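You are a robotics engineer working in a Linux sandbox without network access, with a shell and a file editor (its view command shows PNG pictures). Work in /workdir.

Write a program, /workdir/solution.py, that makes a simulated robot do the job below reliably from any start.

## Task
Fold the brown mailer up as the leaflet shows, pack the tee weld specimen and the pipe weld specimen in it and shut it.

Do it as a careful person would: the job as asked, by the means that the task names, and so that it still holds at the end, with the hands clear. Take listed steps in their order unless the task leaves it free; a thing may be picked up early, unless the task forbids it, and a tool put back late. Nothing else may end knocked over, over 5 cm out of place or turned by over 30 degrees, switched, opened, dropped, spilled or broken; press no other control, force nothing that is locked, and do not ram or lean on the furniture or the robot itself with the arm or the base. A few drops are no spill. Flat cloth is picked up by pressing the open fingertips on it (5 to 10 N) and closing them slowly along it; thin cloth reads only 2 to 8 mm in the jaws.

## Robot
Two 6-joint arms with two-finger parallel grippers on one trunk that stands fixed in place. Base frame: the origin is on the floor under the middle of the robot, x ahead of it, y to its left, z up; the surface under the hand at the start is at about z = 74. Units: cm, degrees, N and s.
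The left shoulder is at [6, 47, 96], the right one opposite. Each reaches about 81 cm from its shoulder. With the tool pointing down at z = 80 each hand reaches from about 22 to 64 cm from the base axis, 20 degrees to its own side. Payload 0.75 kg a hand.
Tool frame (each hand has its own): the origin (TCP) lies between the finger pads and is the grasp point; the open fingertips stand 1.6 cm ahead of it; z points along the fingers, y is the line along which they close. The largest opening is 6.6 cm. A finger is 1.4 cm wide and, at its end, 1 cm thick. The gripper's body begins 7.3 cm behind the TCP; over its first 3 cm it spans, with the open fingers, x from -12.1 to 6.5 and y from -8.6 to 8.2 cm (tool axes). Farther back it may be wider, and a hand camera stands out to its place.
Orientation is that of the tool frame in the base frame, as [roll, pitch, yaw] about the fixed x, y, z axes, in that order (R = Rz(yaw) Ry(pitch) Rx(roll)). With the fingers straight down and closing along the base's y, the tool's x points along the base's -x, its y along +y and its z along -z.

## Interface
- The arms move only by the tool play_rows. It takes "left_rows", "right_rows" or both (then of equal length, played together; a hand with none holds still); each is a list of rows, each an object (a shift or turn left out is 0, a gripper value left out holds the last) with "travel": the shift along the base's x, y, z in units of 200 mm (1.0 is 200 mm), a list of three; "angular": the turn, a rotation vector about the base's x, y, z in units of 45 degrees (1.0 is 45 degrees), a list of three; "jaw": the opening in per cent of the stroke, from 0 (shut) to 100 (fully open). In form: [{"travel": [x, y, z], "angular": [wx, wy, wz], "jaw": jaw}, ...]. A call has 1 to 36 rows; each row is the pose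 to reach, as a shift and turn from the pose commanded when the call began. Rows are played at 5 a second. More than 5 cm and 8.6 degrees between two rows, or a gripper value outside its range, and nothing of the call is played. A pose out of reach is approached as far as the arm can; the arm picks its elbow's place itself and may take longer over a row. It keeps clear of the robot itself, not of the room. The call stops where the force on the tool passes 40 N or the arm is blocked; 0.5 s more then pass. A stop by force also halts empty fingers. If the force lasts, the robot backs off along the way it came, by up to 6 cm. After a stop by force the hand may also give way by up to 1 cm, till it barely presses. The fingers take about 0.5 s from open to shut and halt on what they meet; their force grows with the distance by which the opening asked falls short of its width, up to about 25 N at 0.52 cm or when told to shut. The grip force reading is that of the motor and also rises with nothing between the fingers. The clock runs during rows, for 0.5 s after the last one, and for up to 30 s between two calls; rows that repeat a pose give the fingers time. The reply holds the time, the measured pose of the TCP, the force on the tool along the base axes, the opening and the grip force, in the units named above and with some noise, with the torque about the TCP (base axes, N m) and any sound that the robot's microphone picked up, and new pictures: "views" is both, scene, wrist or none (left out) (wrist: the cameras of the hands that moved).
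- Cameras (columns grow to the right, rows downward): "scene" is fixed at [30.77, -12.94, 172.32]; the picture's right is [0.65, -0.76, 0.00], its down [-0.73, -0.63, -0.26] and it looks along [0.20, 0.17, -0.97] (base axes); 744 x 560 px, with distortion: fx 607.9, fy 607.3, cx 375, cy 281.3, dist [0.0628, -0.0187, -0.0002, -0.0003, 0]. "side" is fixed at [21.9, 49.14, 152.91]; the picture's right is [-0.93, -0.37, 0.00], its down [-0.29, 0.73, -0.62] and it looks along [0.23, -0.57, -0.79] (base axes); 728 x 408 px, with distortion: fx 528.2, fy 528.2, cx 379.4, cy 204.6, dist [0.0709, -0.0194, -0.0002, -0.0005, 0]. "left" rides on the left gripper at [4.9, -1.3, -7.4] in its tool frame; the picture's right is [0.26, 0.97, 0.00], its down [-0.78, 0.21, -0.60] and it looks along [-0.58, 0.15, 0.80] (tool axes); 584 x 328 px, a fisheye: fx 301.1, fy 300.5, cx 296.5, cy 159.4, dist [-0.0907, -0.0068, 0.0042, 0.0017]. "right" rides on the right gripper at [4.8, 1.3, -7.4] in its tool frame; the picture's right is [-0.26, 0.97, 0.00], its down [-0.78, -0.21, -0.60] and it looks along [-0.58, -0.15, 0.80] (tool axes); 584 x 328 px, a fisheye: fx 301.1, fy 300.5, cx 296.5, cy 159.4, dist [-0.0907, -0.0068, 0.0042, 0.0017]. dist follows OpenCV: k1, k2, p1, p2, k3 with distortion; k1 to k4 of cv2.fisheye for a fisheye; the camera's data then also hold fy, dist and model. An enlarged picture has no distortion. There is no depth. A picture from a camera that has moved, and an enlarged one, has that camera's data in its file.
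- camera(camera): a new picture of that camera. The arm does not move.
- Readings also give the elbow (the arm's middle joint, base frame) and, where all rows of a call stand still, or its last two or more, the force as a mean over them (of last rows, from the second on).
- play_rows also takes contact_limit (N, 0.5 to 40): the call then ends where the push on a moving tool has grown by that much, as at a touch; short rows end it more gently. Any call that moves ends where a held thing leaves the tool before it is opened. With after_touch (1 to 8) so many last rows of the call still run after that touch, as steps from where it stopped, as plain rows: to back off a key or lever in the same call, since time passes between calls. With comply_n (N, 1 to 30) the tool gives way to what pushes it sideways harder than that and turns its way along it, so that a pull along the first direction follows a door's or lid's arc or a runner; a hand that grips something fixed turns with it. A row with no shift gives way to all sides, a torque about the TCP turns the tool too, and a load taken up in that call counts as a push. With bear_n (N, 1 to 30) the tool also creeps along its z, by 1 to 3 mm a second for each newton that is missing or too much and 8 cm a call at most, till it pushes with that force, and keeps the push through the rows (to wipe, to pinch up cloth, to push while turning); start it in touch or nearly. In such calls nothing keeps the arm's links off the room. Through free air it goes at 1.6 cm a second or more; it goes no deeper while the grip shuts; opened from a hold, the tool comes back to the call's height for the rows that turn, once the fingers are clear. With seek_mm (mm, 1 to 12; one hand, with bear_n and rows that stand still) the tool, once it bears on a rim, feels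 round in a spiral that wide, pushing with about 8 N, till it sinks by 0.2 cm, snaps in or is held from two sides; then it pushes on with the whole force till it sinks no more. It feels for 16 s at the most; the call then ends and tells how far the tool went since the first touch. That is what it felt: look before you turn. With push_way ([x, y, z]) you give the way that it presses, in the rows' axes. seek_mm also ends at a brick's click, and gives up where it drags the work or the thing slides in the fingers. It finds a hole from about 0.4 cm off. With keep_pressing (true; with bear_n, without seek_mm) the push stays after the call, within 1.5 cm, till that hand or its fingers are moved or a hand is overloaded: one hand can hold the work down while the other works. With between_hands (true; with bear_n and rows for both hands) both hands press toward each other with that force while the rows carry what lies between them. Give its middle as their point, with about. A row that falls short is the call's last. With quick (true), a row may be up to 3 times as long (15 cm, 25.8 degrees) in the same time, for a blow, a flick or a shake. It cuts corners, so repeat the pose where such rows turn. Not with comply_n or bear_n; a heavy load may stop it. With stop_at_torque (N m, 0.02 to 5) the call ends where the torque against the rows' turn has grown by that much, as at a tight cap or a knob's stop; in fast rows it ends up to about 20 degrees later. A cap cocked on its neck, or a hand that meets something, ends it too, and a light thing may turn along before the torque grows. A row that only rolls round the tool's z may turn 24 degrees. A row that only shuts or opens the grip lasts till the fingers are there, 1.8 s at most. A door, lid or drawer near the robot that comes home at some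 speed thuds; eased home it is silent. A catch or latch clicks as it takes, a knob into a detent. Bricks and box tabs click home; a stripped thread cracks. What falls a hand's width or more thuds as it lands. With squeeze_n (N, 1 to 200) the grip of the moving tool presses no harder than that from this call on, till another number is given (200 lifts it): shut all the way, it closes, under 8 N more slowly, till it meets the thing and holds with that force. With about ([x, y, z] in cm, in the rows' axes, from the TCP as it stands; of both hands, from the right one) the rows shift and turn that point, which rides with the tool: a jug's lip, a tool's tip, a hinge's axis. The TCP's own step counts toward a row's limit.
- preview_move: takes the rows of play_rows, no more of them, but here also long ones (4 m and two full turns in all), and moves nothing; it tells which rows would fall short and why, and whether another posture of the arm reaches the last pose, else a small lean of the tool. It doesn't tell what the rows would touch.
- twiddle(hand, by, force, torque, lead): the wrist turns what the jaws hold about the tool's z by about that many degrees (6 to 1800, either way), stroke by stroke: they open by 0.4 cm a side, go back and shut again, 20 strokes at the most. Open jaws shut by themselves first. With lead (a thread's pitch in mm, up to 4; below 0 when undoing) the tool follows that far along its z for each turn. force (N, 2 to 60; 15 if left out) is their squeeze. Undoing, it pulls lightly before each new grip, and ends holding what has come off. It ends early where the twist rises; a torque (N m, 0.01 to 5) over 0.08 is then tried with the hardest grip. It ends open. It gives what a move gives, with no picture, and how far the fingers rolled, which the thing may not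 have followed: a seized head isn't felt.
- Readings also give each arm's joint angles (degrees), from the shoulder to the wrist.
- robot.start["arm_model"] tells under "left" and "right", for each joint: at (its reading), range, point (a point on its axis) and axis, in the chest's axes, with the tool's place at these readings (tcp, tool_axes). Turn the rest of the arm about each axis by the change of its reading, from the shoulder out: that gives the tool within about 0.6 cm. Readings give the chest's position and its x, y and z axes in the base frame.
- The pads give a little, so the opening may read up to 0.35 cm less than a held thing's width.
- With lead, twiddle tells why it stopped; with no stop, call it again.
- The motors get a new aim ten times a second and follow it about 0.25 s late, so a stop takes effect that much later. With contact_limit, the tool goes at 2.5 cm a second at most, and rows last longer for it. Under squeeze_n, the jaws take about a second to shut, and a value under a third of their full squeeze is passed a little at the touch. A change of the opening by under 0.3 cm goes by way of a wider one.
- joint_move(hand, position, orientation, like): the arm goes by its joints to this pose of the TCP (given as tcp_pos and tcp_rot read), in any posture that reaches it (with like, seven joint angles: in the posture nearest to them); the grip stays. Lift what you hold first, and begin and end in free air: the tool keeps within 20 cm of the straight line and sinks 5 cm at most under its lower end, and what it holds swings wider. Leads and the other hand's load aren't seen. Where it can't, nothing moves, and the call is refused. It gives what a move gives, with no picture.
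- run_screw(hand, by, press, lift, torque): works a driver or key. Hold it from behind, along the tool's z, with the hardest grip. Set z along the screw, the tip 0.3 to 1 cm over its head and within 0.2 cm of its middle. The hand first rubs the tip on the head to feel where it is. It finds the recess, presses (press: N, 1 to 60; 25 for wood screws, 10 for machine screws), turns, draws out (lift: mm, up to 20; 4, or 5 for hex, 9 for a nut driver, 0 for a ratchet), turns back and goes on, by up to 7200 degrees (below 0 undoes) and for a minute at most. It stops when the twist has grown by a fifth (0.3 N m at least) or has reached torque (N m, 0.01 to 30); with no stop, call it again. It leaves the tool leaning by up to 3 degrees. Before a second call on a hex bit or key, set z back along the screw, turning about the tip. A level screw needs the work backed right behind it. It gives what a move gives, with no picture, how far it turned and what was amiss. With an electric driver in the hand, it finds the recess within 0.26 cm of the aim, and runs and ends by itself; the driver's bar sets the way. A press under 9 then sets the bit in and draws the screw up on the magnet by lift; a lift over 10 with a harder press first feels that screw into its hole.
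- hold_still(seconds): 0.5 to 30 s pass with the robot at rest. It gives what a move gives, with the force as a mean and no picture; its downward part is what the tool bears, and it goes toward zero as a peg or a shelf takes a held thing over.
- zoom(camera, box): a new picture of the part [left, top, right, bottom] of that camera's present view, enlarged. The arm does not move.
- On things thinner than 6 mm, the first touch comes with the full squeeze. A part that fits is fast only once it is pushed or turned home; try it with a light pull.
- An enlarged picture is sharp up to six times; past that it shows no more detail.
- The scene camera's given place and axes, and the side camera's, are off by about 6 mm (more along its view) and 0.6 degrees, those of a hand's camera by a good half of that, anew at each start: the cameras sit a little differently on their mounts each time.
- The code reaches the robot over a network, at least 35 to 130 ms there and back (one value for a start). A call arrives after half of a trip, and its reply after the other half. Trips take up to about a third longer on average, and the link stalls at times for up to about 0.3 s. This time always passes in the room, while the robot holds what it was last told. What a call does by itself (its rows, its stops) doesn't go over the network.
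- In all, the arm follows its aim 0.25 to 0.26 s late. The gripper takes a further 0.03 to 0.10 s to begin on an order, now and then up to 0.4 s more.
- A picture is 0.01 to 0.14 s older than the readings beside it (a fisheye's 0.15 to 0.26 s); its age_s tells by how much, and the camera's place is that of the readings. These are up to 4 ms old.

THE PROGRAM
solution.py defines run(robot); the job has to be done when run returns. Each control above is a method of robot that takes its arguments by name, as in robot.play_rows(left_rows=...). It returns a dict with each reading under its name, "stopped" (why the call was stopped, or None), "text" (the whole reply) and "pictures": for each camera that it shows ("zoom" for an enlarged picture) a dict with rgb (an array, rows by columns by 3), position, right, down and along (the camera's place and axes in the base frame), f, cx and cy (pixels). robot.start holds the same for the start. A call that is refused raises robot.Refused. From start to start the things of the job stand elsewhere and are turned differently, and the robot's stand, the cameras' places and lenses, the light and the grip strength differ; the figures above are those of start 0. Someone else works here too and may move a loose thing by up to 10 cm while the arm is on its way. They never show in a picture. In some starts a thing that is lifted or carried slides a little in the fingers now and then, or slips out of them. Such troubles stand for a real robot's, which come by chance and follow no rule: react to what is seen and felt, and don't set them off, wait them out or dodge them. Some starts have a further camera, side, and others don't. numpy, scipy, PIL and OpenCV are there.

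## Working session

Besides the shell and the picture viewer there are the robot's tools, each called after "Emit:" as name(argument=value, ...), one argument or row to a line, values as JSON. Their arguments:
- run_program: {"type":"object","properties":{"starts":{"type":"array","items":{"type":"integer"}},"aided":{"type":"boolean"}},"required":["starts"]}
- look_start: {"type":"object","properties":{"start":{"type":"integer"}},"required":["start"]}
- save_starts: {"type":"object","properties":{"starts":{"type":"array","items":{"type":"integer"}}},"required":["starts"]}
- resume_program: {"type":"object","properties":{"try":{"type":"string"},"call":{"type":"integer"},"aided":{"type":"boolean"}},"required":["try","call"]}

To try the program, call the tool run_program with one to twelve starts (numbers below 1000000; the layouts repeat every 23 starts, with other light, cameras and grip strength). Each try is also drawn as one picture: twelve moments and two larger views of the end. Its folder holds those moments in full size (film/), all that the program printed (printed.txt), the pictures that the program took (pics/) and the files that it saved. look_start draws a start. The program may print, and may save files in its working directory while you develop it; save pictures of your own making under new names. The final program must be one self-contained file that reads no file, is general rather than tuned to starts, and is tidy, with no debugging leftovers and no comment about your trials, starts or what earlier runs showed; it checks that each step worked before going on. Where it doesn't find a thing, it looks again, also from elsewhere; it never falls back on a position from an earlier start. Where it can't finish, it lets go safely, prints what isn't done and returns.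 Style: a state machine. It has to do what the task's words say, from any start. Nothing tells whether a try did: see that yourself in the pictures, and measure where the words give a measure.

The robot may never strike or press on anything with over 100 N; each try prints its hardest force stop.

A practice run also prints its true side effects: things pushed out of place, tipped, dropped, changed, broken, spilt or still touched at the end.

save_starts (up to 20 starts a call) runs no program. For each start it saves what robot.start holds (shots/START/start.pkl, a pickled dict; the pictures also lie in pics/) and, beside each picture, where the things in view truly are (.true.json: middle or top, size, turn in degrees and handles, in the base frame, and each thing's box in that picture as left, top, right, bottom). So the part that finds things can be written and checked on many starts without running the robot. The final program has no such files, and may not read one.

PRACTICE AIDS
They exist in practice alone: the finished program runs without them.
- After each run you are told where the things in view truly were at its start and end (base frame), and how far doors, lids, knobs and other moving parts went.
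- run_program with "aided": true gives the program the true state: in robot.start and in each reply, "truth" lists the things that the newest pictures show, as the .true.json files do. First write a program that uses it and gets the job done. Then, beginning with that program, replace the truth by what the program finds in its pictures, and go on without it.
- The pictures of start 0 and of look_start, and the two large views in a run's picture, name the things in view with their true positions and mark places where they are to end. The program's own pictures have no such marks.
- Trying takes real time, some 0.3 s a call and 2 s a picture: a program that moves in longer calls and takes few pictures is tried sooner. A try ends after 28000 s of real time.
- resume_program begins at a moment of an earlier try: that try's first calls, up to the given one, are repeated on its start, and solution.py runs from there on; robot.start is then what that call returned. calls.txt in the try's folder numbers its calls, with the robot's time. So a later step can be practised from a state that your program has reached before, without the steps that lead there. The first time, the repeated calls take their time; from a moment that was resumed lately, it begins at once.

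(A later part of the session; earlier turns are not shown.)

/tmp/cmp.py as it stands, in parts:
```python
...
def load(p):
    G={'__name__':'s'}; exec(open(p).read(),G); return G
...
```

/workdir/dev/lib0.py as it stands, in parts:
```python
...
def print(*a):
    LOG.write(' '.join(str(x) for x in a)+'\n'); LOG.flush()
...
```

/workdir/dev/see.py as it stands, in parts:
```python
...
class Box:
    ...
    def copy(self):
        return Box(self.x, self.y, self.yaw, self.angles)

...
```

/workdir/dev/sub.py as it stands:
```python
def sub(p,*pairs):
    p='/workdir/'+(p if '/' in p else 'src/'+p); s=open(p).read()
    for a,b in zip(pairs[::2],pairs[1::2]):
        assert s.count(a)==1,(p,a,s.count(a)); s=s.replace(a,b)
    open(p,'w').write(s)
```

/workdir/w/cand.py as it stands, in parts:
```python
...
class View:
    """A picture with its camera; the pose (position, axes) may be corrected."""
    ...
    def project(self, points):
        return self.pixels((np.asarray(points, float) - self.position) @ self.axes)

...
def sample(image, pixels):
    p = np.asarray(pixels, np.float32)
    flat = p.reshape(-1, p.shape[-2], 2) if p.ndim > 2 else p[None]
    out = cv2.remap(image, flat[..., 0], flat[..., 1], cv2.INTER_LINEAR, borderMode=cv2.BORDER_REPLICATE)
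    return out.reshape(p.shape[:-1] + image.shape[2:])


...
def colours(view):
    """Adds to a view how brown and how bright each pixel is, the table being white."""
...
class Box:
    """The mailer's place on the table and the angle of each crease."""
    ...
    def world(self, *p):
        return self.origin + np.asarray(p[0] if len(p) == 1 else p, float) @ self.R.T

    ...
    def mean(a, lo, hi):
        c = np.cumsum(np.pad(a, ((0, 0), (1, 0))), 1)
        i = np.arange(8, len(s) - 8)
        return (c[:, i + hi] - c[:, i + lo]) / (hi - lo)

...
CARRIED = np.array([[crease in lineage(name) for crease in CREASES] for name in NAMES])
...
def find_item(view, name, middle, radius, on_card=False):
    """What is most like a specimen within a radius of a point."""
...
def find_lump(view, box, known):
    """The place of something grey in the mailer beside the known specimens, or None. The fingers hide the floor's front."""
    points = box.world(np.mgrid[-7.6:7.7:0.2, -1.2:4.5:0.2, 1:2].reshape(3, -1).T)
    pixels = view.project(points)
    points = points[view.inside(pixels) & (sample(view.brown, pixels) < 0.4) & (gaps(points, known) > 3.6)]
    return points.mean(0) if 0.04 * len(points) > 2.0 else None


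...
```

```bash
cd /workdir; sed -n 1790,2140p w/cand.py
```

```text
                   holder: [self.back_stop(-1, 1.0), (self.at(-1, 18, 8, 8),)]}, speed=8)


# lid, tuck flap, the rear finger's room over the lid, and how far the hand leads against the card's spring
BENDING = ((8, 55, OPEN, 0), (15, 70, OPEN, 0), (24, 85, OPEN, 0.2), (35, 98, 3, 0.6))
PINCHING = ((43, 108, 1.0, 1.0), (47, 114, -0.2, 0.8), (51, 119, -0.2, 0.4), (60, 119, -0.2, 0.3), (68, 117, -0.25, 0.3))
# lid, the fingers' lean and their opening
PRESSING = ((72, 22, 4.0), (77, 3, 4.2), (82, 3, OPEN), (92, 6, OPEN), (101, 8, OPEN))


# ---------------------------------------------------------------- handling the specimens

SPECIMENS = ('tee', 'pipe')
LEAN = 16


class Packing(Folds):

    def __init__(self, robot):
        super().__init__(robot)
        self.items = {}
        self.unseen = []                            # places where a hand's camera has failed to show a specimen
        self.brought = set()                        # the specimens that have been carried toward the mailer

    def on_floor(self, item):
        x, y, _ = np.abs(self.box.local(item.place))
        return x < 8 and y < 4.5

    def in_box(self, name):
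        return self.on_floor(self.items[name])

    def hand_view(self, arm):
        self.wait(0.7)
        return Shot(arm, self.picture(arm.name)).view

    def look_inside(self, arm):
        """Looks for the specimens on the mailer's floor; returns the names of those that are there.

        One that has been brought here and does not lie flat shows only as something grey.
        """
        self.travel({arm: (self.at(1, 0, -3, 10), self.box.R @ tool(270, 26, 90), OPEN)})
        view = self.hand_view(arm)
        found = [find_item(view, name, self.box.origin, 8, True) for name in SPECIMENS]
        found = {item.name: item for item in found if item.merit > 0 and self.on_floor(item)}
        missing = [name for name in SPECIMENS if name in self.brought and name not in found]
        lump = find_lump(view, self.box, [item.place for item in found.values()])
        if missing and lump is not None:
            found[missing[0]] = Item(missing[0], *lump[:2])
        self.items.update(found)
        return list(found)

    def find_items(self, names):
        """Looks for specimens with the scene camera, moving the arms aside to one place after another."""
        best = {name: Item(name, 0, 0, merit=-1) for name in names}
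        for which in range(len(PARKING)):
            self.travel({arm: self.park_pose(arm, which) for arm in self.arms.values()})
            last = [self.items[name].place for name in names if name in self.items]
            for middle in last + [vec(48, -27, TABLE), vec(48, 27, TABLE)]:
                view = self.overhead(middle, 30)
                for on_card in (False, True)[:1 + (which > 0)]:
                    for name in [name for name in names if best[name].merit <= 0]:
                        best[name] = max(best[name], find_item(view, name, middle, 36, on_card), key=merit)
                if min(map(merit, best.values())) > 0:
                    return self.items.update(best)
        least = min(best.values(), key=merit)
        if least.merit < -0.12:
            raise Trouble('the %s specimen was not found' % least.name)
        self.items.update(best)

    def close_look(self, arm, item):
        """The specimen as the hand's camera sees it; where it was expected, a weak match will do.

        If the scene camera has found it again where the hand's camera showed nothing, that place is taken.
        """
        view = self.hand_view(arm)
        for radius, on_card in ((4, False), (12, False), (12, True)):
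            seen = find_item(view, item.name, item.place, radius, on_card)
            if seen.merit > (-0.25 if np.linalg.norm(seen.place - item.place) < 0.8 else -0.05):
                return seen
        return item if gaps([item.place], self.unseen)[0] < 1 else None

    def grip_for(self, item):
        """The best way to take a specimen: the arm, its pose, its tilt and the width to be held.

        A wide grip is preferred: it passes through the tee's middle, whereas the tee can swing on its stem.
        """
        others = [other.place + Z for other in self.items.values() if other.name != item.name]
        leaflet = self.table.leaflet[gaps(self.table.leaflet, [item.place]) < 22]
        leaflet = [p + vec(0.5 * h - 3.5, 0, h) for p in leaflet[::3] for h in (2, 8, 14)]
        arms = sorted(self.arms.values(), key=lambda arm: arm.side * (self.box.y - item.y))
        for askew, arm in product((False, True), arms):
            points, ways = np.vstack([self.obstacles(arm), *others, *leaflet]), []
            for tilt in (LEAN, 0, -16, 32, -32, 42):
                for point, spin, width in item.grips(askew):
                    R = tool(spin, tilt, spin + 180)
                    tip = point + (0.2 + clearance(R, 0)) * Z + 0.5 * R[:, 2] * (1, 1, 0)
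                    qs = [arm.solve(tip + h * Z, R, HOME, 6) for h in (0, 9)]
                    if all(q is not None and q[4] > 20 for q in qs):
                        room = min(room_around(tip + h * Z, R, OPEN, points) for h in (0, 4.5, 9))
                        worth = 40 * min(room, 2) - abs(tilt - LEAN) + 6 * width - 0.1 * abs(qs[0][5] + 120 * arm.side)
                        ways.append((worth, arm, tip, R, tilt, width))
            if ways:
                return max(ways, key=lambda way: way[0])[1:]
        raise Trouble('the %s specimen is out of reach' % item.name)

    def hover(self, name):
        """Brings a hand over a specimen, looking at it on the way down; returns the grip, or None if it has moved."""
        item = self.items[name]
        arm, tip, R, tilt, width = self.grip_for(item)
        self.travel({arm: (tip + 9 * Z, R, OPEN)})
        for _ in range(2):
            seen = self.close_look(arm, item)
            self.items[name] = seen or item
            if not seen or np.linalg.norm(seen.place - item.place) > 1.5 or abs(wrap(seen.yaw - item.yaw)) > 12:
                self.go(arm, (vec(*arm.aim[0][:2], tip[2] + 9),), speed=10)
                return None
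            turn = rot(Z, wrap(seen.yaw - item.yaw))
            item, tip, R = seen, seen.place + turn @ (tip - item.place), turn @ R
            self.go(arm, (tip + 4 * Z, R), speed=10)
        self.settle(arm)
        return arm, tip, R, tilt, width

    def pick(self, name):
        """Takes a specimen off the table."""
        grip = self.hover(name) or self.hover(name) or self.hover(name)
        if not grip:
            self.unseen.append(self.items[name].place)
            raise Trouble('the %s specimen is not where it was seen' % name)
        arm, tip, R, tilt, width = grip
        self.go(arm, (tip,), speed=5)
        self.go(arm, (None, None, 0), speed=8, hold=3, squeeze_n=200)
        if not width - 0.7 < arm.gap < width + 0.9:
            raise Trouble('the %s specimen is not in the fingers' % name)
        self.go(arm, (tip + 3 * Z,), speed=6, carrying=True)
        return arm, tip, R, tilt

    def let_go(self, arm):
        self.go(arm, (None, None, min(arm.gap + 1.2, OPEN)), speed=4, hold=2)

    def stow(self, name):
        """Sets a specimen down at the nearest free spot that is in easy reach."""
        arm, tip, R, _ = self.pick(name)
        item, spots = self.items[name], self.table.bare
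        reach = gaps(spots, arm.points[1:2])
        room = np.minimum(gaps(spots, self.table.in_use(self.box)) - 7, gaps(spots, self.table.leaflet) - 12)
        room = np.minimum(room, gaps(spots, self.table.barred) - 4)
        room = np.minimum(room, gaps(spots, [other.place for other in self.items.values() if other is not item]) - 10)
        cost = 10 * np.maximum(-room, 0) + 10 * np.maximum(np.abs(reach - 45) - 7, 0) + gaps(spots, [item.place])
        for spot in spots[np.argsort(cost)[:40]]:
            for yaw in (0, 30, -30, 60, -60):
                there = spot + rot(Z, yaw) @ (tip - item.place), rot(Z, yaw) @ R
                if all(arm.solve(there[0] + h * Z, there[1], margin=6) is not None for h in (0, 8)):
                    self.go(arm, (there[0] + 3 * Z, there[1]), (there[0] + 0.25 * Z,), speed=8, carrying=True)
                    self.items[name] = Item(name, *spot[:2], item.yaw + yaw)
                    self.let_go(arm)
                    self.rise(arm, by=8)
                    self.travel({arm: self.park_pose(arm)})
                    return
        self.go(arm, (tip,), speed=6)
        raise Trouble('there is no spot for the %s specimen' % name)

    def pack(self, name):
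        """Lays a specimen on the mailer's floor, beside the other one."""
        arm, _, _, tilt = self.pick(name)
        self.brought.add(name)
        packed = [self.box.local(self.items[other].place)[0] for other in SPECIMENS if other != name and self.in_box(other)]
        s = -np.sign(packed[0]) if packed else -arm.side
        R = self.box.R @ tool(270, LEAN, 90)
        tip = self.at(s, 3.2, 0.2, CARD + 0.3 + clearance(R, 0) + 2.3 * sind(abs(LEAN - tilt)))
        self.go(arm, (arm.aim[0] + 4.5 * Z,), speed=8, carrying=True)
        self.travel({arm: (tip + self.way(0, -1.5, 7.5), R)}, carrying=True)
        self.settle(arm)
        self.go(arm, (tip + self.way(0, -0.5, 3),), (tip,), speed=6, carrying=True)
        self.let_go(arm)
        self.go(arm, (tip + self.way(0, -2, 9),), speed=10)
        self.look_inside(arm)


# ---------------------------------------------------------------- the state machine

State = namedtuple('State', 'name reached act loose back tries place')
SIDE = {1: 'right', -1: 'left'}


class Job(Packing):

    def __init__(self, robot):
        super().__init__(robot)
        self.tries, self.to_do, self.clicked = Counter(), [], set()
        self.troubled = False                       # whether the last attempt was cut short

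    def angle(self, name):
        return self.box.angles[name]

    def upright(self, wall):
        """A wall that leans out lifts its ears against the rolled sides, so it gets a second fold first."""
        least = (86.5, 86.5, 84, 75) if wall == 'back' else (84.5, 84.5, 75, 75)
        return self.angle(wall) > least[min(self.tries['folding the %s wall' % wall], 3)] and not self.angle('floor')

    def rolled(self, s):
        outer, top, inner = (self.angle(name) for name in sided(s, 'outer', 'top', 'inner'))
        return outer > 80 and top + inner > 160

    def locked(self, s):
        return self.rolled(s) and (s in self.clicked or self.tries['locking the %s side' % SIDE[s]] > 3)

    def shut(self):
        return self.angle('lid') + self.angle('back') > 170

    def in_the_way(self):
        """The specimens that lie where the work is done, or almost out of reach."""
        used = self.table.in_use(self.box)
        return [name for name, item in self.items.items() if gaps([item.place], used)[0] < 5
                or gaps([item.place], [arm.points[1] for arm in self.arms.values()])[0] > 55]

    def survey(self):
        for arm in self.arms.values():
            self.go(arm, self.park_pose(arm))
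        view = colours(View(self.picture('scene')))
        view.position, view.axes = self.scene.position, self.scene.axes
        self.find_items(SPECIMENS)
        self.table = Table(view, self.box)

    def clear(self):
        self.stow(self.in_the_way()[0])

    def fold_ears(self, s):
        self.hold_wall(-s, -2.6)
        for name in sided(s, 'fear', 'bear'):
            if self.angle(name) < 76:
                self.fold_ear(s, name)
        self.leave_wall(-s, -2.6)

    def start_side(self, s):
        self.hold_wall(-s, 5.5)
        self.raise_side(s)
        self.lower_side(s)
        self.leave_wall(-s, 5.5)

    def lock_side(self, s):
        self.hold_wall(-s, 5.5)
        if not self.rolled(-s) or self.rolled(s) or self.angle('back') < 85:
            self.straighten_back(s)
        clicks = self.clicks
        if self.rolled(s):
            self.straddle_side(s)
        elif sum(self.angle(name) for name in sided(s, 'top', 'inner')) > 50:
            self.roll_side(s, self.catch_side(s))
        else:
            self.raise_side(s)
            self.roll_side(s)
        self.press_side(s, clicks)
        if self.clicks > clicks:
            self.clicked.add(s)
        self.leave_wall(-s, 5.5)

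    def states(self):
        """Each state: its goal, what is done to reach it, the creases that this moves, and the state to go back to."""
        angle, done = self.angle, []

        def add(name, reached, act, loose=None, back=None, tries=3, place=None):
            done.append(State(name, reached, act, loose, back or name, tries, place))

        add('calibrating', lambda: self.scene is not None, self.calibrate)
        add('finding the specimens', lambda: self.table is not None, self.survey)
        add('making room', lambda: not self.in_the_way(), self.clear, tries=6)
        add('squaring the blank', lambda: angle('back') > 15 or self.box.near(self.table.flat, 1.5, 2.5, 5),
            lambda: self.drag(self.table.flat, self.tries['squaring the blank']), [], tries=10)
        add('raising a wing', lambda: angle('wingR') > 35 or angle('back') > 33, self.peel_wing, ['wingR'],
            'making room', 6)
        add('lifting the lid', lambda: angle('back') > 33, self.lift_lid, ['back', 'wingR'], 'making room', 4)
        add('setting the floor down', lambda: not angle('floor'), self.level_floor, ['floor'], tries=5)
        add('raising the front wall', lambda: angle('front') > 45 and not angle('floor'),
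            lambda: self.raise_front(self.table.work), ['floor', 'front', 'back'], 'lifting the lid', 4)
        for wall, act in (('front', self.set_front), ('back', self.set_back)):
            add('folding the %s wall' % wall, partial(self.upright, wall), act, ['floor', wall], 'setting the floor down', 4, 'work')
        for s, side in SIDE.items():
            ears = sided(s, 'fear', 'bear')
            add('folding the %s ears' % side, lambda ears=ears: min(map(angle, ears)) >= 76, partial(self.fold_ears, s),
                ears, tries=4, place='work')
        add('raising the left side', lambda: angle('outerL') > 28, partial(self.start_side, -1), ['outerL'], place='work')
        for s, side in SIDE.items():
            add('locking the %s side' % side, partial(self.locked, s), partial(self.lock_side, s),
                sided(s, 'outer', 'inner'), tries=5, place='work')
        for name in SPECIMENS:
            add('packing the %s specimen' % name, partial(self.in_box, name), partial(self.pack, name), [], tries=6,
                place='middle')
        for s, side in SIDE.items():
            wing = sided(s, 'wing')
            add('folding the %s wing' % side, lambda wing=wing: angle(wing[0]) > 80, partial(self.fold_wing, s), wing,
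                place='middle')
        add('opening the lid', lambda: angle('lid') < 18 or self.shut(), self.open_lid, ['lid', 'tuck'], tries=5)
        add('folding the tuck flap', lambda: angle('tuck') > 33, self.fold_tuck, ['tuck'], place='middle')
        add('shutting the lid', self.shut, self.shut_lid, ['lid', 'tuck'], 'opening the lid', 4, 'middle')
        return done

    def attempt(self, state):
        """Acts once and then looks at what has come of it."""
        before, self.troubled = copy.deepcopy(self.box), False
        try:
            state.act()
        except (Trouble, self.robot.Refused):
            self.troubled = True
            self.withdraw()
        if state.loose is not None or (self.troubled and self.box):
            self.look(state.loose or [], self.alternatives(before))
        for s in (1, -1):
            if self.box and self.rolled(s):
                self.firm.update(sided(s, 'outer', 'fear', 'bear'))
        if state.name.startswith('packing') and not state.reached():
            name = state.name.split()[2]
            if name not in self.look_inside(self.right):
                self.find_items([name])
        elif self.troubled and self.table and self.angle('back') < 33:
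            self.find_items(SPECIMENS)

    def alternatives(self, before):
        """What the mailer may be like if the last step has not gone as expected."""
        halfway = {name: (self.angle(name) + before.angles[name]) / 2 for name in CREASES}
        return [before.toward(self.box, f).bent(angles) for f in (0, 0.25, 0.5, 0.75, 1)
                for angles in (before.angles, halfway, self.box.angles)]

    def work(self):
        """Runs the states in turn."""
        states = self.states()
        names, tries, i = [state.name for state in states], self.tries, 0
        while i < len(states):
            state = states[i]
            self.to_do = names[i:]
            if state.reached():
                i += 1
                continue
            place = state.place and getattr(self.table, state.place)
            play = (1.5, 2, 3) if self.troubled else (2.8, 3, 6.5)
            if place and self.angle('lid') < 18 and not self.box.near(place, *play) and tries['sliding'] < 10:
                state = State('sliding', None, partial(self.slide, place), [], state.name, 10, None)
            tries[state.name] += 1
            if tries[state.name] > state.tries:
                raise Trouble('it did not work in %d tries' % state.tries)
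            self.attempt(state)
            if not (state.reached and state.reached()):
                i = names.index(state.back)


def run(robot):
    job = Job(robot)
    try:
        job.work()
    except (Trouble, robot.Refused) as trouble:
        job.withdraw()
        print('Stopped: %s. Not done: %s.' % (trouble, ', '.join(job.to_do)))
```

```bash
cd /workdir; cat dev/t_lump.py; ls runs/090_start1025/pics | tail -30; awk 'length>135 {print FILENAME": "FNR": "$0}' w/cand.py; ls src; cat dev/mk2.py
```

```text
import glob,pickle,json,numpy as np,cv2
G={'__name__':'s'}; exec(open('/workdir/w/cand.py').read().replace("return points.mean(0) if 0.04 * len(points) > 2.0 else None","return (points.mean(0) if len(points) else None), 0.04 * len(points)"),G); globals().update({k:v for k,v in G.items() if not k.startswith('__')})
false,true=[],{'tee':[],'pipe':[]}
for f in sorted(glob.glob('/workdir/runs/*/hand*.pkl')):
    d=pickle.load(open(f,'rb'))
    if d['caller']!='look_inside' or int(f.split('/')[3][:3])<60 or 'rgb' not in d['views'][0]: continue
    v=object.__new__(View); v.__dict__.update(d['views'][0]); colours(v); b=object.__new__(Box); b.__dict__.update(d['box'])
    P={n:vec(*d['truth'][n][:2],74) for n in SPECIMENS if n in d['truth']}; P={n:p for n,p in P.items() if np.all(np.abs(b.local(p)[:2])<(8,4.5))}
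    false.append((find_lump(v,b,list(P.values()))[1],f[14:]))
    for n in P: true[n].append((find_lump(v,b,[p for k,p in P.items() if k!=n])[1],f[14:]))
print(len(false),'false',[(round(a,1),f) for a,f in sorted(false)[-4:]])
for n in true: print(n,len(true[n]),np.percentile([a for a,_ in true[n]],(5,50,95)),[(round(a,1),f) for a,f in sorted(true[n])[:4]])
for n in true: print(n,sum(a<2.0 for a,_ in true[n]),'under 2.5')
ims=[]
for a,f in sorted(false)[-2:]+sorted(true['tee'])[:4]:
    d=pickle.load(open('/workdir/runs/'+f,'rb')); v=object.__new__(View); v.__dict__.update(d['views'][0]); colours(v); b=object.__new__(Box); b.__dict__.update(d['box'])
    grid=b.world(np.mgrid[-10:10:0.05,-5:5:0.05,1:2][...,0].transpose(2,1,0)[::-1]); px=v.project(grid)
    ims.append(np.hstack([sample(v.rgb,px)[...,::-1],np.repeat((sample(v.brown,px)<0.4)[...,None]*np.uint8(255),3,2)]))
cv2.imwrite('/workdir/w/a.png',np.vstack([np.hstack(ims[i:i+2]) for i in (0,2,4)]))
606_left.json
606_left.png
609_left.json
609_left.png
618_left.json
618_left.png
619_right.json
619_right.png
620_zoom.json
620_zoom.png
623_right.json
623_right.png
625_zoom.json
625_zoom.png
626_zoom.json
626_zoom.png
627_zoom.json
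627_zoom.png
629_zoom.json
629_zoom.png
630_zoom.json
630_zoom.png
631_zoom.json
631_zoom.png
633_zoom.json
633_zoom.png
634_zoom.json
634_zoom.png
636_zoom.json
636_zoom.png
w/cand.py: 933:             J[:, 3:own] = np.radians((np.cross(points[:, None] - hinges[:, 0], slopes[:, None]) * hinges[:, 1]).sum(2)) * CARRIED[panels]
arm.py
cali.py
fit.py
folds.py
geo.py
hands.py
items.py
pack.py
room.py
see.py
states.py
"""mk2.py [final] [true] [stop=STATE] [resume=RUNDIR:CALL] -> solution.py"""
import sys,glob,base64,zlib,ast,os
os.chdir('/workdir'); o=dict((a.split('=',1)+[1])[:2] for a in sys.argv[1:])
s=''.join(open(f'src/{p}.py').read() for p in 'geo arm see cali room fit items hands folds pack states'.split())
if 'final' not in o:
    res=''
    if 'resume' in o:
        r,n=o['resume'].split(':'); d=sorted(glob.glob(f'runs/{r}'))[0]; res=base64.b64encode(zlib.compress(open(f'{d}/state{int(n):03d}.pkl','rb').read())).decode()
    s+=f'\n\nRESUME={res!r}\nSTOP={o.get("stop","")!r}\nSYNC={o.get("sync","")!r}\nHACK={o.get("hack","")!r}\n'+open('dev/over.py').read()
ast.parse(s); open(o.get('out','solution.py'),'w').write(s)
```

```bash
cd /workdir; cat runs/090_start1025/pics/431_right.json | head -40; grep -n "class View" -A45 w/cand.py | head -90; grep -n "class Shot" -A30 w/cand.py; grep -n "class Box" -A30 w/cand.py; sed -n 928,936p w/cand.py
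```

```text
{"position": [34.62, -0.63, 95.34], "right": [-0.1773, -0.9802, -0.0873], "down": [-0.9752, 0.163, 0.1498], "along": [-0.1326, 0.1117, -0.9849], "f": 301.1, "cx": 296.5, "cy": 159.4, "fy": 300.5, "dist": [-0.0907, -0.0068, 0.0042, 0.0017], "model": "fisheye", "age_s": 0.195}69:class View:
70-    """A picture with its camera; the pose (position, axes) may be corrected."""
71-
72-    def __init__(self, picture):
73-        self.rgb = picture['rgb']
74-        self.h, self.w = self.rgb.shape[:2]
75-        self.position = vec(*picture['position'])
76-        axes = np.array([picture['right'], picture['down'], picture['along']], float).T
77-        u, _, vt = np.linalg.svd(axes)
78-        self.axes = u @ vt
79-        self.f = vec(picture['f'], picture.get('fy') or picture['f'])
80-        self.c = vec(picture['cx'], picture['cy'])
81-        self.fisheye = picture.get('model') == 'fisheye'
82-        self.dist = picture.get('dist')
83-
84-    def pixels(self, d):
85-        """Pixels of points given in the camera's axes."""
86-        k = self.dist
87-        if self.fisheye:
88-            r = np.maximum(np.hypot(d[..., 0], d[..., 1]), 1e-9)
89-            t = np.minimum(np.arctan2(r, d[..., 2]), 1.7)
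90-            t2 = t * t
91-            s = t * (1 + t2 * (k[0] + t2 * (k[1] + t2 * (k[2] + t2 * k[3])))) / r
92-        else:
93-            s = 1 / np.maximum(d[..., 2], 0.5)
94-            if k is not None:
95-                r2 = np.minimum((d[..., 0] ** 2 + d[..., 1] ** 2) * s * s, 1.5)
96-                s = s * (1 + r2 * (k[0] + r2 * (k[1] + r2 * k[4])))
97-        return self.c + self.f * d[..., :2] * s[..., None]
98-
99-    def project(self, points):
100-        return self.pixels((np.asarray(points, float) - self.position) @ self.axes)
101-
102-    def rays(self, pixels):
103-        """Unit directions, in the base frame, of the rays through pixels."""
104-        m = (np.asarray(pixels, float) - self.c) / self.f
105-        rd = np.maximum(np.linalg.norm(m, axis=-1), 1e-9)
106-        k, r = self.dist, rd
107-        for _ in range(8 if k is not None else 0):
108-            r2 = r * r
109-            last = r2 * (k[2] + r2 * k[3]) if self.fisheye else r2 * k[4]
110-            r = rd / (1 + r2 * (k[0] + r2 * (k[1] + last)))
111-        t = r if self.fisheye else np.arctan(r)
112-        d = np.concatenate([m * (np.sin(t) / rd)[..., None], np.cos(t)[..., None]], -1)
113-        return d @ self.axes.T
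114-
670:class Shot:
671-    """A hand camera's picture together with the arm's readings."""
672-
673-    def __init__(self, arm, picture):
674-        self.arm, self.q, self.R = arm, arm.q.copy(), arm.read[1]
675-        self.view = colours(View(picture))
676-        self.read = (self.view.position.copy(), self.view.axes.copy())
677-        self.view.position, self.view.axes = self.camera(arm.offset, arm.mount)
678-
679-    def camera(self, offset, mount):
680-        D, t = self.arm.correction(self.q, offset)
681-        position = self.read[0] + self.R @ mount[:3]
682-        return D @ position + t, D @ rot_of(self.R @ np.radians(mount[3:])) @ self.read[1]
683-
684-    def measure(self, box):
685-        """Finds where the camera truly was against the flat blank."""
686-        view = self.view
687-        seen, share = find_blank(view, box.yaw + np.arange(-9, 10, 3))
688-        if share < 0.15 or np.linalg.norm(seen.origin - box.origin) > 9:
689-            return False
690-        D = box.R @ seen.R.T
691-        view.position, view.axes = box.origin + D @ (view.position - seen.origin), D @ view.axes
692-        information = locate_camera(view, box)
693-        if information is None:
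694-            return False
695-        _, _, axes, points = self.arm.chain(self.q)
696-        play = np.r_[np.cross(axes, view.position - points).T, axes.T] * np.radians([.08, .08, .1, .2, .2, .25])
697-        spread = np.linalg.inv(information + 1e-3 * np.eye(6)) + play @ play.T
698-        self.whiten = np.linalg.inv(np.linalg.cholesky(spread))
699-        self.against = (box.local(view.position), box.R.T @ view.axes)
700-        return True
539:class Box:
540-    """The mailer's place on the table and the angle of each crease."""
541-
542-    def __init__(self, x, y, yaw, angles=None):
543-        self.x, self.y, self.yaw = x, y, yaw
544-        self.angles = dict.fromkeys(NAMES, 0.0) if angles is None else dict(angles)
545-
546-    def bent(self, angles):
547-        return Box(self.x, self.y, self.yaw, {**self.angles, **angles})
548-
549-    def toward(self, other, share):
550-        """The mailer a share of the way to another's place."""
551-        x, y, _ = self.origin + share * (other.origin - self.origin)
552-        return Box(x, y, self.yaw + share * wrap(other.yaw - self.yaw), self.angles)
553-
554-    def near(self, other, along_x, along_y, degrees):
555-        return abs(self.x - other.x) < along_x and abs(self.y - other.y) < along_y and abs(wrap(self.yaw - other.yaw)) < degrees
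556-
557-    @property
558-    def R(self):
559-        return rot(Z, self.yaw)
560-
561-    @property
562-    def origin(self):
563-        return vec(self.x, self.y, TABLE)
564-
565-    def world(self, *p):
566-        return self.origin + np.asarray(p[0] if len(p) == 1 else p, float) @ self.R.T
567-
568-    def local(self, p):
569-        return (p - self.origin) @ self.R
        for k, view in enumerate(views):
            points, panels, normals, offset, weight = find_edges(view, box, reach)
            slopes = pixel_slopes(view, points, normals)
            J = np.zeros((len(points), len(spread)))
            J[:, :2], J[:, 2] = slopes[:, :2], np.radians(np.cross(points - box.origin, slopes)[:, 2])
            J[:, 3:own] = np.radians((np.cross(points[:, None] - hinges[:, 0], slopes[:, None]) * hinges[:, 1]).sum(2)) * CARRIED[panels]
            J[:, own + 6 * k:own + 6 * k + 6] = -np.c_[slopes, np.radians(np.cross(points - view.position, slopes))]
            parts.append((J, offset, weight))
        J, offset, weight = map(np.concatenate, zip(*parts))
```

```bash
cd /workdir; cat > dev/t_lump2.py <<'E'
import json,numpy as np,cv2
G={'__name__':'s'}; exec(open('/workdir/w/cand.py').read().replace("return points.mean(0) if 0.04 * len(points) > 2.0 else None","return (points.mean(0) if len(points) else None), 0.04 * len(points)"),G); globals().update({k:v for k,v in G.items() if not k.startswith('__')})
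ims=[]
for n in ('431_right','439_right'):
    p=json.load(open(f'/workdir/runs/090_start1025/pics/{n}.json')); p['rgb']=cv2.imread(f'/workdir/runs/090_start1025/pics/{n}.png')[...,::-1].copy()
    v=colours(View(p)); b=Box(37.5,-0.4,-91)
    print(n,find_lump(v,b,[]), find_item(v,'tee',b.origin,8,True).merit)
    grid=b.world(np.mgrid[-10:10:0.05,-6:6:0.05,1:2][...,0].transpose(2,1,0)[::-1]); px=v.project(grid)
    ims.append(np.hstack([cv2.resize(v.rgb[...,::-1],(427,240)),sample(v.rgb,px)[...,::-1],np.repeat((sample(v.brown,px)<0.4)[...,None]*np.uint8(255),3,2)]))
cv2.imwrite('/workdir/w/a.png',np.vstack(ims))
E
python3 dev/t_lump2.py
```

```text
431_right (array([38.90532136, -3.19043347, 75.        ]), 7.88) -0.115659416
439_right (array([38.83174185, -3.30806001, 75.        ]), 7.68) -0.14061534
```

View /workdir/w/a.png

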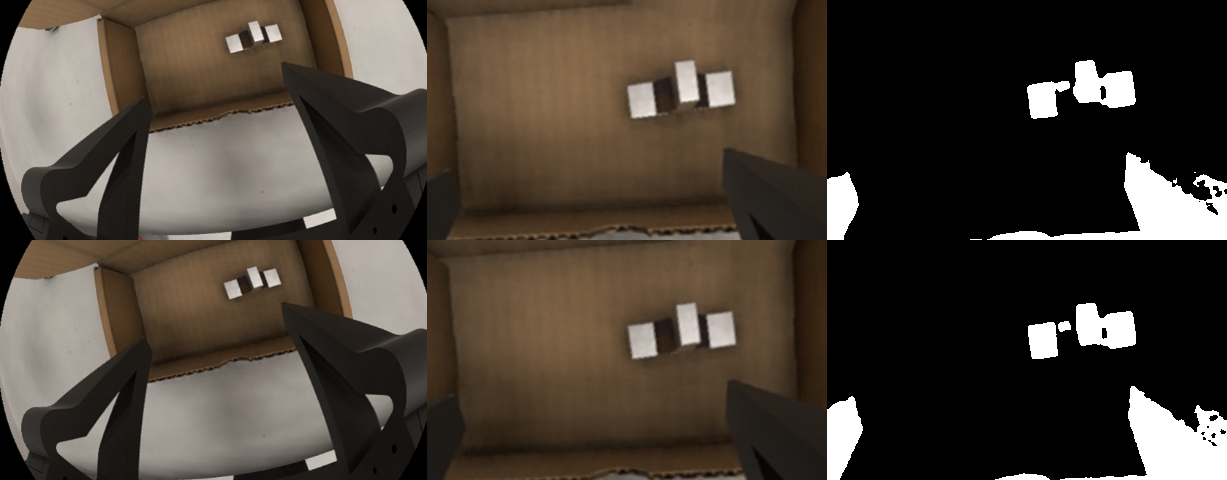

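```bash
cd /workdir; sed -n 470,538p w/cand.py; sed -n 985,1070p w/cand.py
```

```text
            size = int(np.ceil((count - done) / np.ceil((count - done) / 36)))
            rows = {}
            for arm, part in steps.items():
                p0, R0 = arm.order
                rows[arm.name + '_rows'] = [
                    dict(travel=((p - TIP * R[:, 2] - p0 + TIP * R0[:, 2]) / 20).tolist(),
                         angular=(np.degrees(rotvec(R @ R0.T)) / 45).tolist(),
                         jaw=float(np.clip(100 * jaw / OPEN, 0, 100))) for (p, R), jaw, *_ in part[done:done + size]]
            reply = self.take(self.robot.play_rows(**rows, **options))
            stopped = reply['stopped']
            row = re.search(r'row (\d+)', stopped or '')
            done += min(int(row.group(1)), size) if row else size
            for arm, part in steps.items():
                arm.order, arm.jaw, arm.aim, arm.aim_q, arm.way = part[done - 1]
            if stopped or 'out of reach' in reply['text']:
                slid = 'left the tool' in (stopped or '')
                for arm in steps if slid else self.arms.values():
                    self.recover(arm)
                slips += 1
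                if carrying or slips > 4 or not slid:
                    raise Trouble(stopped or 'a pose was out of reach')
                done -= 1
        return self.reply

    def settle(self, *arms, within=0.12):
        """In free air, corrects what the servos fall short of their aim."""
        self.wait()
        for _ in range(3):
            steps = {}
            for arm in arms:
                q = arm.solve(*arm.pose(), margin=-5)
                if q is None or np.linalg.norm(arm.error()) < within:
                    continue
                short = np.clip(arm.aim_q - q, -0.7, 0.7)
                short[np.abs(short) < 0.06] = 0
                arm.trim += 0.8 * short
                way = np.where(short != 0, np.sign(short), arm.way)
                steps[arm] = [(arm.order_for(arm.aim_q, way), arm.jaw, arm.aim, arm.aim_q, way)] * 3
            if not steps:
                break
            self.play(steps)

    def wait(self, seconds=0.5):
        self.take(self.robot.hold_still(seconds=seconds))

    def picture(self, camera):
        return self.robot.camera(camera=camera)['pictures'][camera]


# ---------------------------------------------------------------- seeing the flat blank

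def colours(view):
    """Adds to a view how brown and how bright each pixel is, the table being white."""
    image = cv2.GaussianBlur(view.rgb.astype(np.float32), (0, 0), 0.7)
    small = image[::4, ::4].reshape(-1, 3)
    small = small[(small.max(1) < 252) & (small.min(1) > 20)]
    blue = small[:, 2]
    white = np.median(small[blue >= np.percentile(blue, 88)], 0)
    raw, image = image, image / white
    view.light = image.mean(2)
    view.brown = (image[..., 0] - image[..., 2]) / (image[..., 0] + image[..., 2] + 0.25)
    card = view.brown[view.brown > 0.1]
    view.brown /= np.median(card) if len(card) > 300 else 0.22
    yellow = (raw[..., 1] / (raw[..., 2] + 1) / max(np.median(small[:, 1] / blue), 1) - 1) / 0.12
    if np.mean((raw[..., 1] > 248) & (yellow > 0.5)) > 0.01:            # overexposed card is pale yellow
        view.brown = np.where(raw[..., 0] > 245, np.minimum(yellow, 1), view.brown)
    return view


        stem = self.place + (0.8 if askew else 0.5) * rot(Z, self.yaw) @ Y
        holds = ((stem, 68, 0.8), (stem, 112, 0.8)) if askew else ((self.place, 0, 4.2), (stem, 90, 0.8))
        return [(point, self.yaw + turn + half, width) for half in (0, 180) for point, turn, width in holds]


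HEIGHT = 1.6
# how dark the shade round its foot is, how bright its top may be, its radius with that shade, and a sure match
LOOKS = {'tee': (1.3, (-0.4, 0.3), 3.6, 0.73), 'pipe': (1.6, (-1.0,), 3.2, 0.57)}
ON_CARD = {'tee': (0.0, (1.6,), 3.2, 0.66), 'pipe': (0.0, (2.5,), 2.7, 0.62)}


def details(image, step):
    return cv2.GaussianBlur(image, (0, 0), 0.12 / step) - cv2.GaussianBlur(image, (0, 0), 0.7 / step)


def likeness(name, yaw, eye, grid, step):
    """A specimen as the eye sees it, drawn in the plane of its top: that top, its sides, and the shade round its foot."""
    def cover(down, welds):
        x, y = ((grid + (grid - eye[:2]) * down / eye[2]) @ rot(Z, yaw)[:2, :2]).transpose(2, 0, 1)
        if name == 'pipe':
            depth = 0.23 - np.abs(np.hypot(x, y) - 1.87)
        else:
            depth = np.max([np.minimum(2.5 - np.abs(x), 0.4 - np.abs(y + 1.7)), np.minimum(0.4 - np.abs(x), 2.1 - np.abs(y)),
                            np.minimum(welds - np.hypot(x, y + 1.3), y + 1.3)], 0)
        return np.clip(0.5 + depth / step, 0, 1).astype(np.float32)

    layers = [cover(down, 1.2) for down in np.linspace(0, HEIGHT, 4)]
    top, figure = cover(0, 0), np.max(layers, 0)
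    return top, figure - top, cv2.GaussianBlur(layers[-1], (0, 0), 0.8 / step) * (1 - figure)


def match_item(view, name, middle, half, step, yaws, on_card):
    """A specimen's best place within half of a point, and by how much that is better than a sure match.

    On the table it shows by its brightness and its shade, on card by being grey.
    """
    dark, gleams, radius, sure = (ON_CARD if on_card else LOOKS)[name]
    z, n, m = TABLE + HEIGHT + CARD * on_card, int((half + 4) / step), int(4 / step)
    grid = np.mgrid[-n:n + 1, -n:n + 1].transpose(1, 2, 0) * step
    pixels = view.project(np.dstack([grid + middle[:2], np.full(grid.shape[:2], z)]))
    brown, used = sample(view.brown, pixels), view.inside(pixels).astype(np.float32)
    image = -np.clip(brown, 0, 1) if on_card else np.log(sample(view.light, pixels) + 0.15)
    if not on_card:
        card = cv2.erode((brown > 0.55).astype(np.uint8), np.ones((int(1.2 / step),) * 2))
        used *= cv2.dilate(card, np.ones((int(1.7 / step),) * 2)) == 0
    around = cv2.GaussianBlur(image * used, (0, 0), 1 / step) / (cv2.GaussianBlur(used, (0, 0), 1 / step) + 1e-4)
    image = details(np.where(used > 0, image, around), step) * used
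    patch = grid[n - m:n + m + 1, n - m:n + m + 1]
    disc = (np.linalg.norm(patch, axis=2) < radius).astype(np.float32)
    noise = 0.06 if on_card else 0.02
    energy = np.sqrt(np.maximum(cv2.matchTemplate(image * image, disc, cv2.TM_CCORR), 0) + noise ** 2 * disc.sum())
    found = []
    for yaw in yaws if name == 'tee' else [0]:
        top, sides, shade = likeness(name, yaw, view.position - (*middle[:2], z), patch, step)
        for gleam in gleams:
            model = details(gleam * top + (sides if on_card else -sides) - dark * shade, step) * disc
            score = cv2.matchTemplate(image, model / np.linalg.norm(model), cv2.TM_CCORR) / energy
            i, j = np.unravel_index(score.argmax(), score.shape)
            found.append(Item(name, *grid[i + m, j + m] + middle[:2], yaw, score[i, j] - sure))
    return max(found, key=merit)


def merit(item):
    return item.merit


def find_item(view, name, middle, radius, on_card=False):
    """What is most like a specimen within a radius of a point."""
    tile = 4 if view.fisheye else 9
    steps = np.arange(tile - radius, radius, 2 * tile)
    spots = [middle + vec(x, y, 0) for x in steps for y in steps]
    found = [match_item(view, name, spot, tile, 0.25, range(0, 360, 15), on_card) for spot in spots]
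    return max((match_item(view, name, item.place, 0.6, 0.1, item.yaw + np.arange(-10, 11, 2.5), on_card)
                for item in sorted(found, key=merit)[-3:]), key=merit)


def find_lump(view, box, known):
    """The place of something grey in the mailer beside the known specimens, or None. The fingers hide the floor's front."""
    points = box.world(np.mgrid[-7.6:7.7:0.2, -1.2:4.5:0.2, 1:2].reshape(3, -1).T)
    pixels = view.project(points)
    points = points[view.inside(pixels) & (sample(view.brown, pixels) < 0.4) & (gaps(points, known) > 3.6)]
    return points.mean(0) if 0.04 * len(points) > 2.0 else None


def gaps(points, others):
    """Each point's distance, seen from above, from the nearest of the others."""
```

```bash
cd /workdir; sed -n 1,66p w/cand.py; grep -n "PANELS" -A28 w/cand.py | sed -n 1,50p
```

```text
"""Folds the brown mailer, packs the two weld specimens in it and shuts it."""
import copy
import re
from collections import Counter, namedtuple
from contextlib import suppress
from functools import partial
from itertools import product, takewhile

import cv2
import numpy as np
from scipy.optimize import least_squares
from scipy.spatial import cKDTree
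from scipy.spatial.transform import Rotation

HANDS = ('left', 'right')
TABLE = 74.0
EYE = np.eye(3)
X, Y, Z = EYE


# ---------------------------------------------------------------- geometry

def vec(*a):
    return np.array(a, float)


def unit(v):
    v = np.asarray(v, float)
    return v / np.linalg.norm(v)


def rot(axis, degrees):
    """Rotation about a unit axis."""
    x, y, z = axis
    K = np.array([[0, -z, y], [z, 0, -x], [-y, x, 0]])
    a = np.radians(degrees)
    return EYE + np.sin(a) * K + (1 - np.cos(a)) * (K @ K)


def rot_of(v):
    return Rotation.from_rotvec(v).as_matrix()


def rotvec(R):
    return Rotation.from_matrix(R).as_rotvec()


def from_euler(angles):
    return Rotation.from_euler('xyz', angles, degrees=True).as_matrix()


def sind(a):
    return np.sin(np.radians(a))


def cosd(a):
    return np.cos(np.radians(a))


def wrap(a):
    return (a + 180.0) % 360.0 - 180.0


def span(a, b, step=8):
    """Even steps from a to b, without a itself."""
    return np.linspace(a, b, 1 + max(1, int(np.ceil(abs(b - a) / step))))[1:]
177:PANELS = make_panels()
178:NAMES = list(PANELS)
179-MID = CARD / 2
180-
181-
182-def placements(angles):
183-    """name -> (R, t) that take a panel's flat coordinates to the box frame. The floor may be tipped on its back edge."""
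184-    out = {}
185:    for name, (parent, point, axis, _) in PANELS.items():
186-        Rp, tp = out[parent] if parent else (EYE, MID * Z)
187-        R = rot(axis, angles.get(name, 0.0))
188-        p = vec(*point, 0)
189-        out[name] = (Rp @ R, tp + Rp @ (p - R @ p))
190-    return out
191-
192-
193-def edge_points(outline, spacing):
194-    """Points along an outline with their outward normals."""
195-    points, normals = [], []
196-    poly = np.array(outline, float)
197-    for a, b in zip(poly, np.roll(poly, -1, 0)):
198-        length = np.linalg.norm(b - a)
199-        n = max(1, int(round(length / spacing)))
200-        d = (b - a) / length
201-        for f in (np.arange(n) + 0.5) / n:
202-            points.append([*(a + (b - a) * f), 0])
203-            normals.append([d[1], -d[0], 0])
204-    return np.array(points), np.array(normals)
205-
206-
207-def within(outline, points):
208-    """Which of the plane's points lie inside an outline."""
209-    a = np.array(outline, float)
210-    b = np.roll(a, -1, 0)
211-    x, y = points[:, :1], points[:, 1:2]
212-    crosses = (a[:, 1] > y) != (b[:, 1] > y)
213-    at = a[:, 0] + (y - a[:, 1]) * (b[:, 0] - a[:, 0]) / np.where(b[:, 1] == a[:, 1], 1e-9, b[:, 1] - a[:, 1])
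--
219:    parts = [edge_points(p[3], spacing) for p in PANELS.values()]
220-    points, normals = (np.concatenate(a) for a in zip(*parts))
221-    free = np.ones(len(points), bool)
222:    for panel in PANELS.values():
223-        for d in (0.1, 0.5, 0.9):
224-            free &= ~within(panel[3], points + d * normals)
225-    return points[free], normals[free]
226-
227-
228-# ---------------------------------------------------------------- arms
229-# A hand's pose is (tip, R): the point between the fingers' ends and the tool's axes, both as they truly are.
230-
```

```bash
cd /workdir; sed -n 128,177p w/cand.py
python3 - <<'E'
exec(open('dev/sub.py').read())
sub('fit.py',"""            J[:, 3:own] = np.radians((np.cross(points[:, None] - hinges[:, 0], slopes[:, None]) * hinges[:, 1]).sum(2)) * CARRIED[panels]
""","""            levers = np.cross(points[:, None] - hinges[:, 0], slopes[:, None])
            J[:, 3:own] = np.radians((levers * hinges[:, 1]).sum(2)) * CARRIED[panels]
""")
E
python3 dev/mk2.py final; cp solution.py w/solution_097.py; diff solution.py w/cand.py; python3 -m pyflakes solution.py 2>&1 | head
```

```text
    return out.reshape(p.shape[:-1] + image.shape[2:])


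# ---------------------------------------------------------------- the mailer's blank
# Box frame: origin on the table under the floor's middle, x along the floor's long side, y toward the lid.

CARD = 0.3
HALF_X, HALF_Y, WALL = 9.34, 5.14, 5.9
EAR_X, WING_X, WING = 9.0, 8.21, 4.94
SIDES = (('R', 1), ('L', -1))


def sided(s, *names):
    return [name + ('R' if s > 0 else 'L') for name in names]


def make_panels():
    """name -> (parent, hinge point, hinge axis, outline); a positive angle folds up and inward."""
    def both(half):
        return half + [(-x, y) for x, y in half[::-1]]

    def arc(cx, cy, r, a0, a1, n):
        return [(cx + r * cosd(a), cy + r * sind(a)) for a in np.linspace(a0, a1, n)]

    panels = {
        'floor': (None, (0, 5.14), -X, both([(9.34, -5.14), (9.34, 5.14)])),
        'front': ('floor', (0, -5.14), -X, [(-9.0, -5.14), (-9.0, -11.0)] + arc(0, -11.0, 1.1, 180, 0, 5)
                  + [(9.0, -11.0), (9.0, -5.14)]),
        'back': ('floor', (0, 5.14), X, both([(9.0, 5.14), (9.0, 11.04)])),
        'lid': ('back', (0, 11.04), X, both([(8.21, 11.04), (8.21, 21.0)])),
        'tuck': ('lid', (0, 21.0), X, both([(7.74, 21.0)] + arc(5.54, 23.97, 2.2, 0, 90, 4))),
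    }
    ear = [(9.0, 5.47), (13.3, 5.47), (13.72, 5.9), (13.72, 9.22), (11.25, 10.66), (9.0, 10.83)]
    wing = [(8.21, 11.33), (9.05, 11.43), (9.87, 11.78), (10.5, 12.2), (11.6, 13.25), (12.42, 14.3),
            (13.15, 15.52), (13.15, 18.48), (8.21, 20.33)]
    inner = [(15.89, -4.83), (21.6, -4.53), (21.6, -1.0), (21.9, -0.75), (21.9, 0.75), (21.6, 1.0),
             (21.6, 4.53), (15.89, 4.83)]
    for name, s in SIDES:
        def side(parent, x, outline, flip=1):
            return parent, (s * x, 0), -s * Y, [(s * a, flip * b) for a, b in outline][::s * flip]
        panels['fear' + name] = side('front', 9.0, ear, -1)
        panels['bear' + name] = side('back', 9.0, ear)
        panels['wing' + name] = side('lid', 8.21, wing)
        panels['outer' + name] = side('floor', 9.34, [(9.34, -5.28), (15.23, -5.28), (15.23, 5.28), (9.34, 5.28)])
        panels['top' + name] = side('outer' + name, 15.23, [(15.23, -4.87), (15.89, -4.87), (15.89, 4.87), (15.23, 4.87)])
        panels['inner' + name] = side('top' + name, 15.89, inner)
    return panels


PANELS = make_panels()
933,934c933
<             levers = np.cross(points[:, None] - hinges[:, 0], slopes[:, None])
<             J[:, 3:own] = np.radians((levers * hinges[:, 1]).sum(2)) * CARRIED[panels]
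---
>             J[:, 3:own] = np.radians((np.cross(points[:, None] - hinges[:, 0], slopes[:, None]) * hinges[:, 1]).sum(2)) * CARRIED[panels]
python3.13: No module named pyflakes
```

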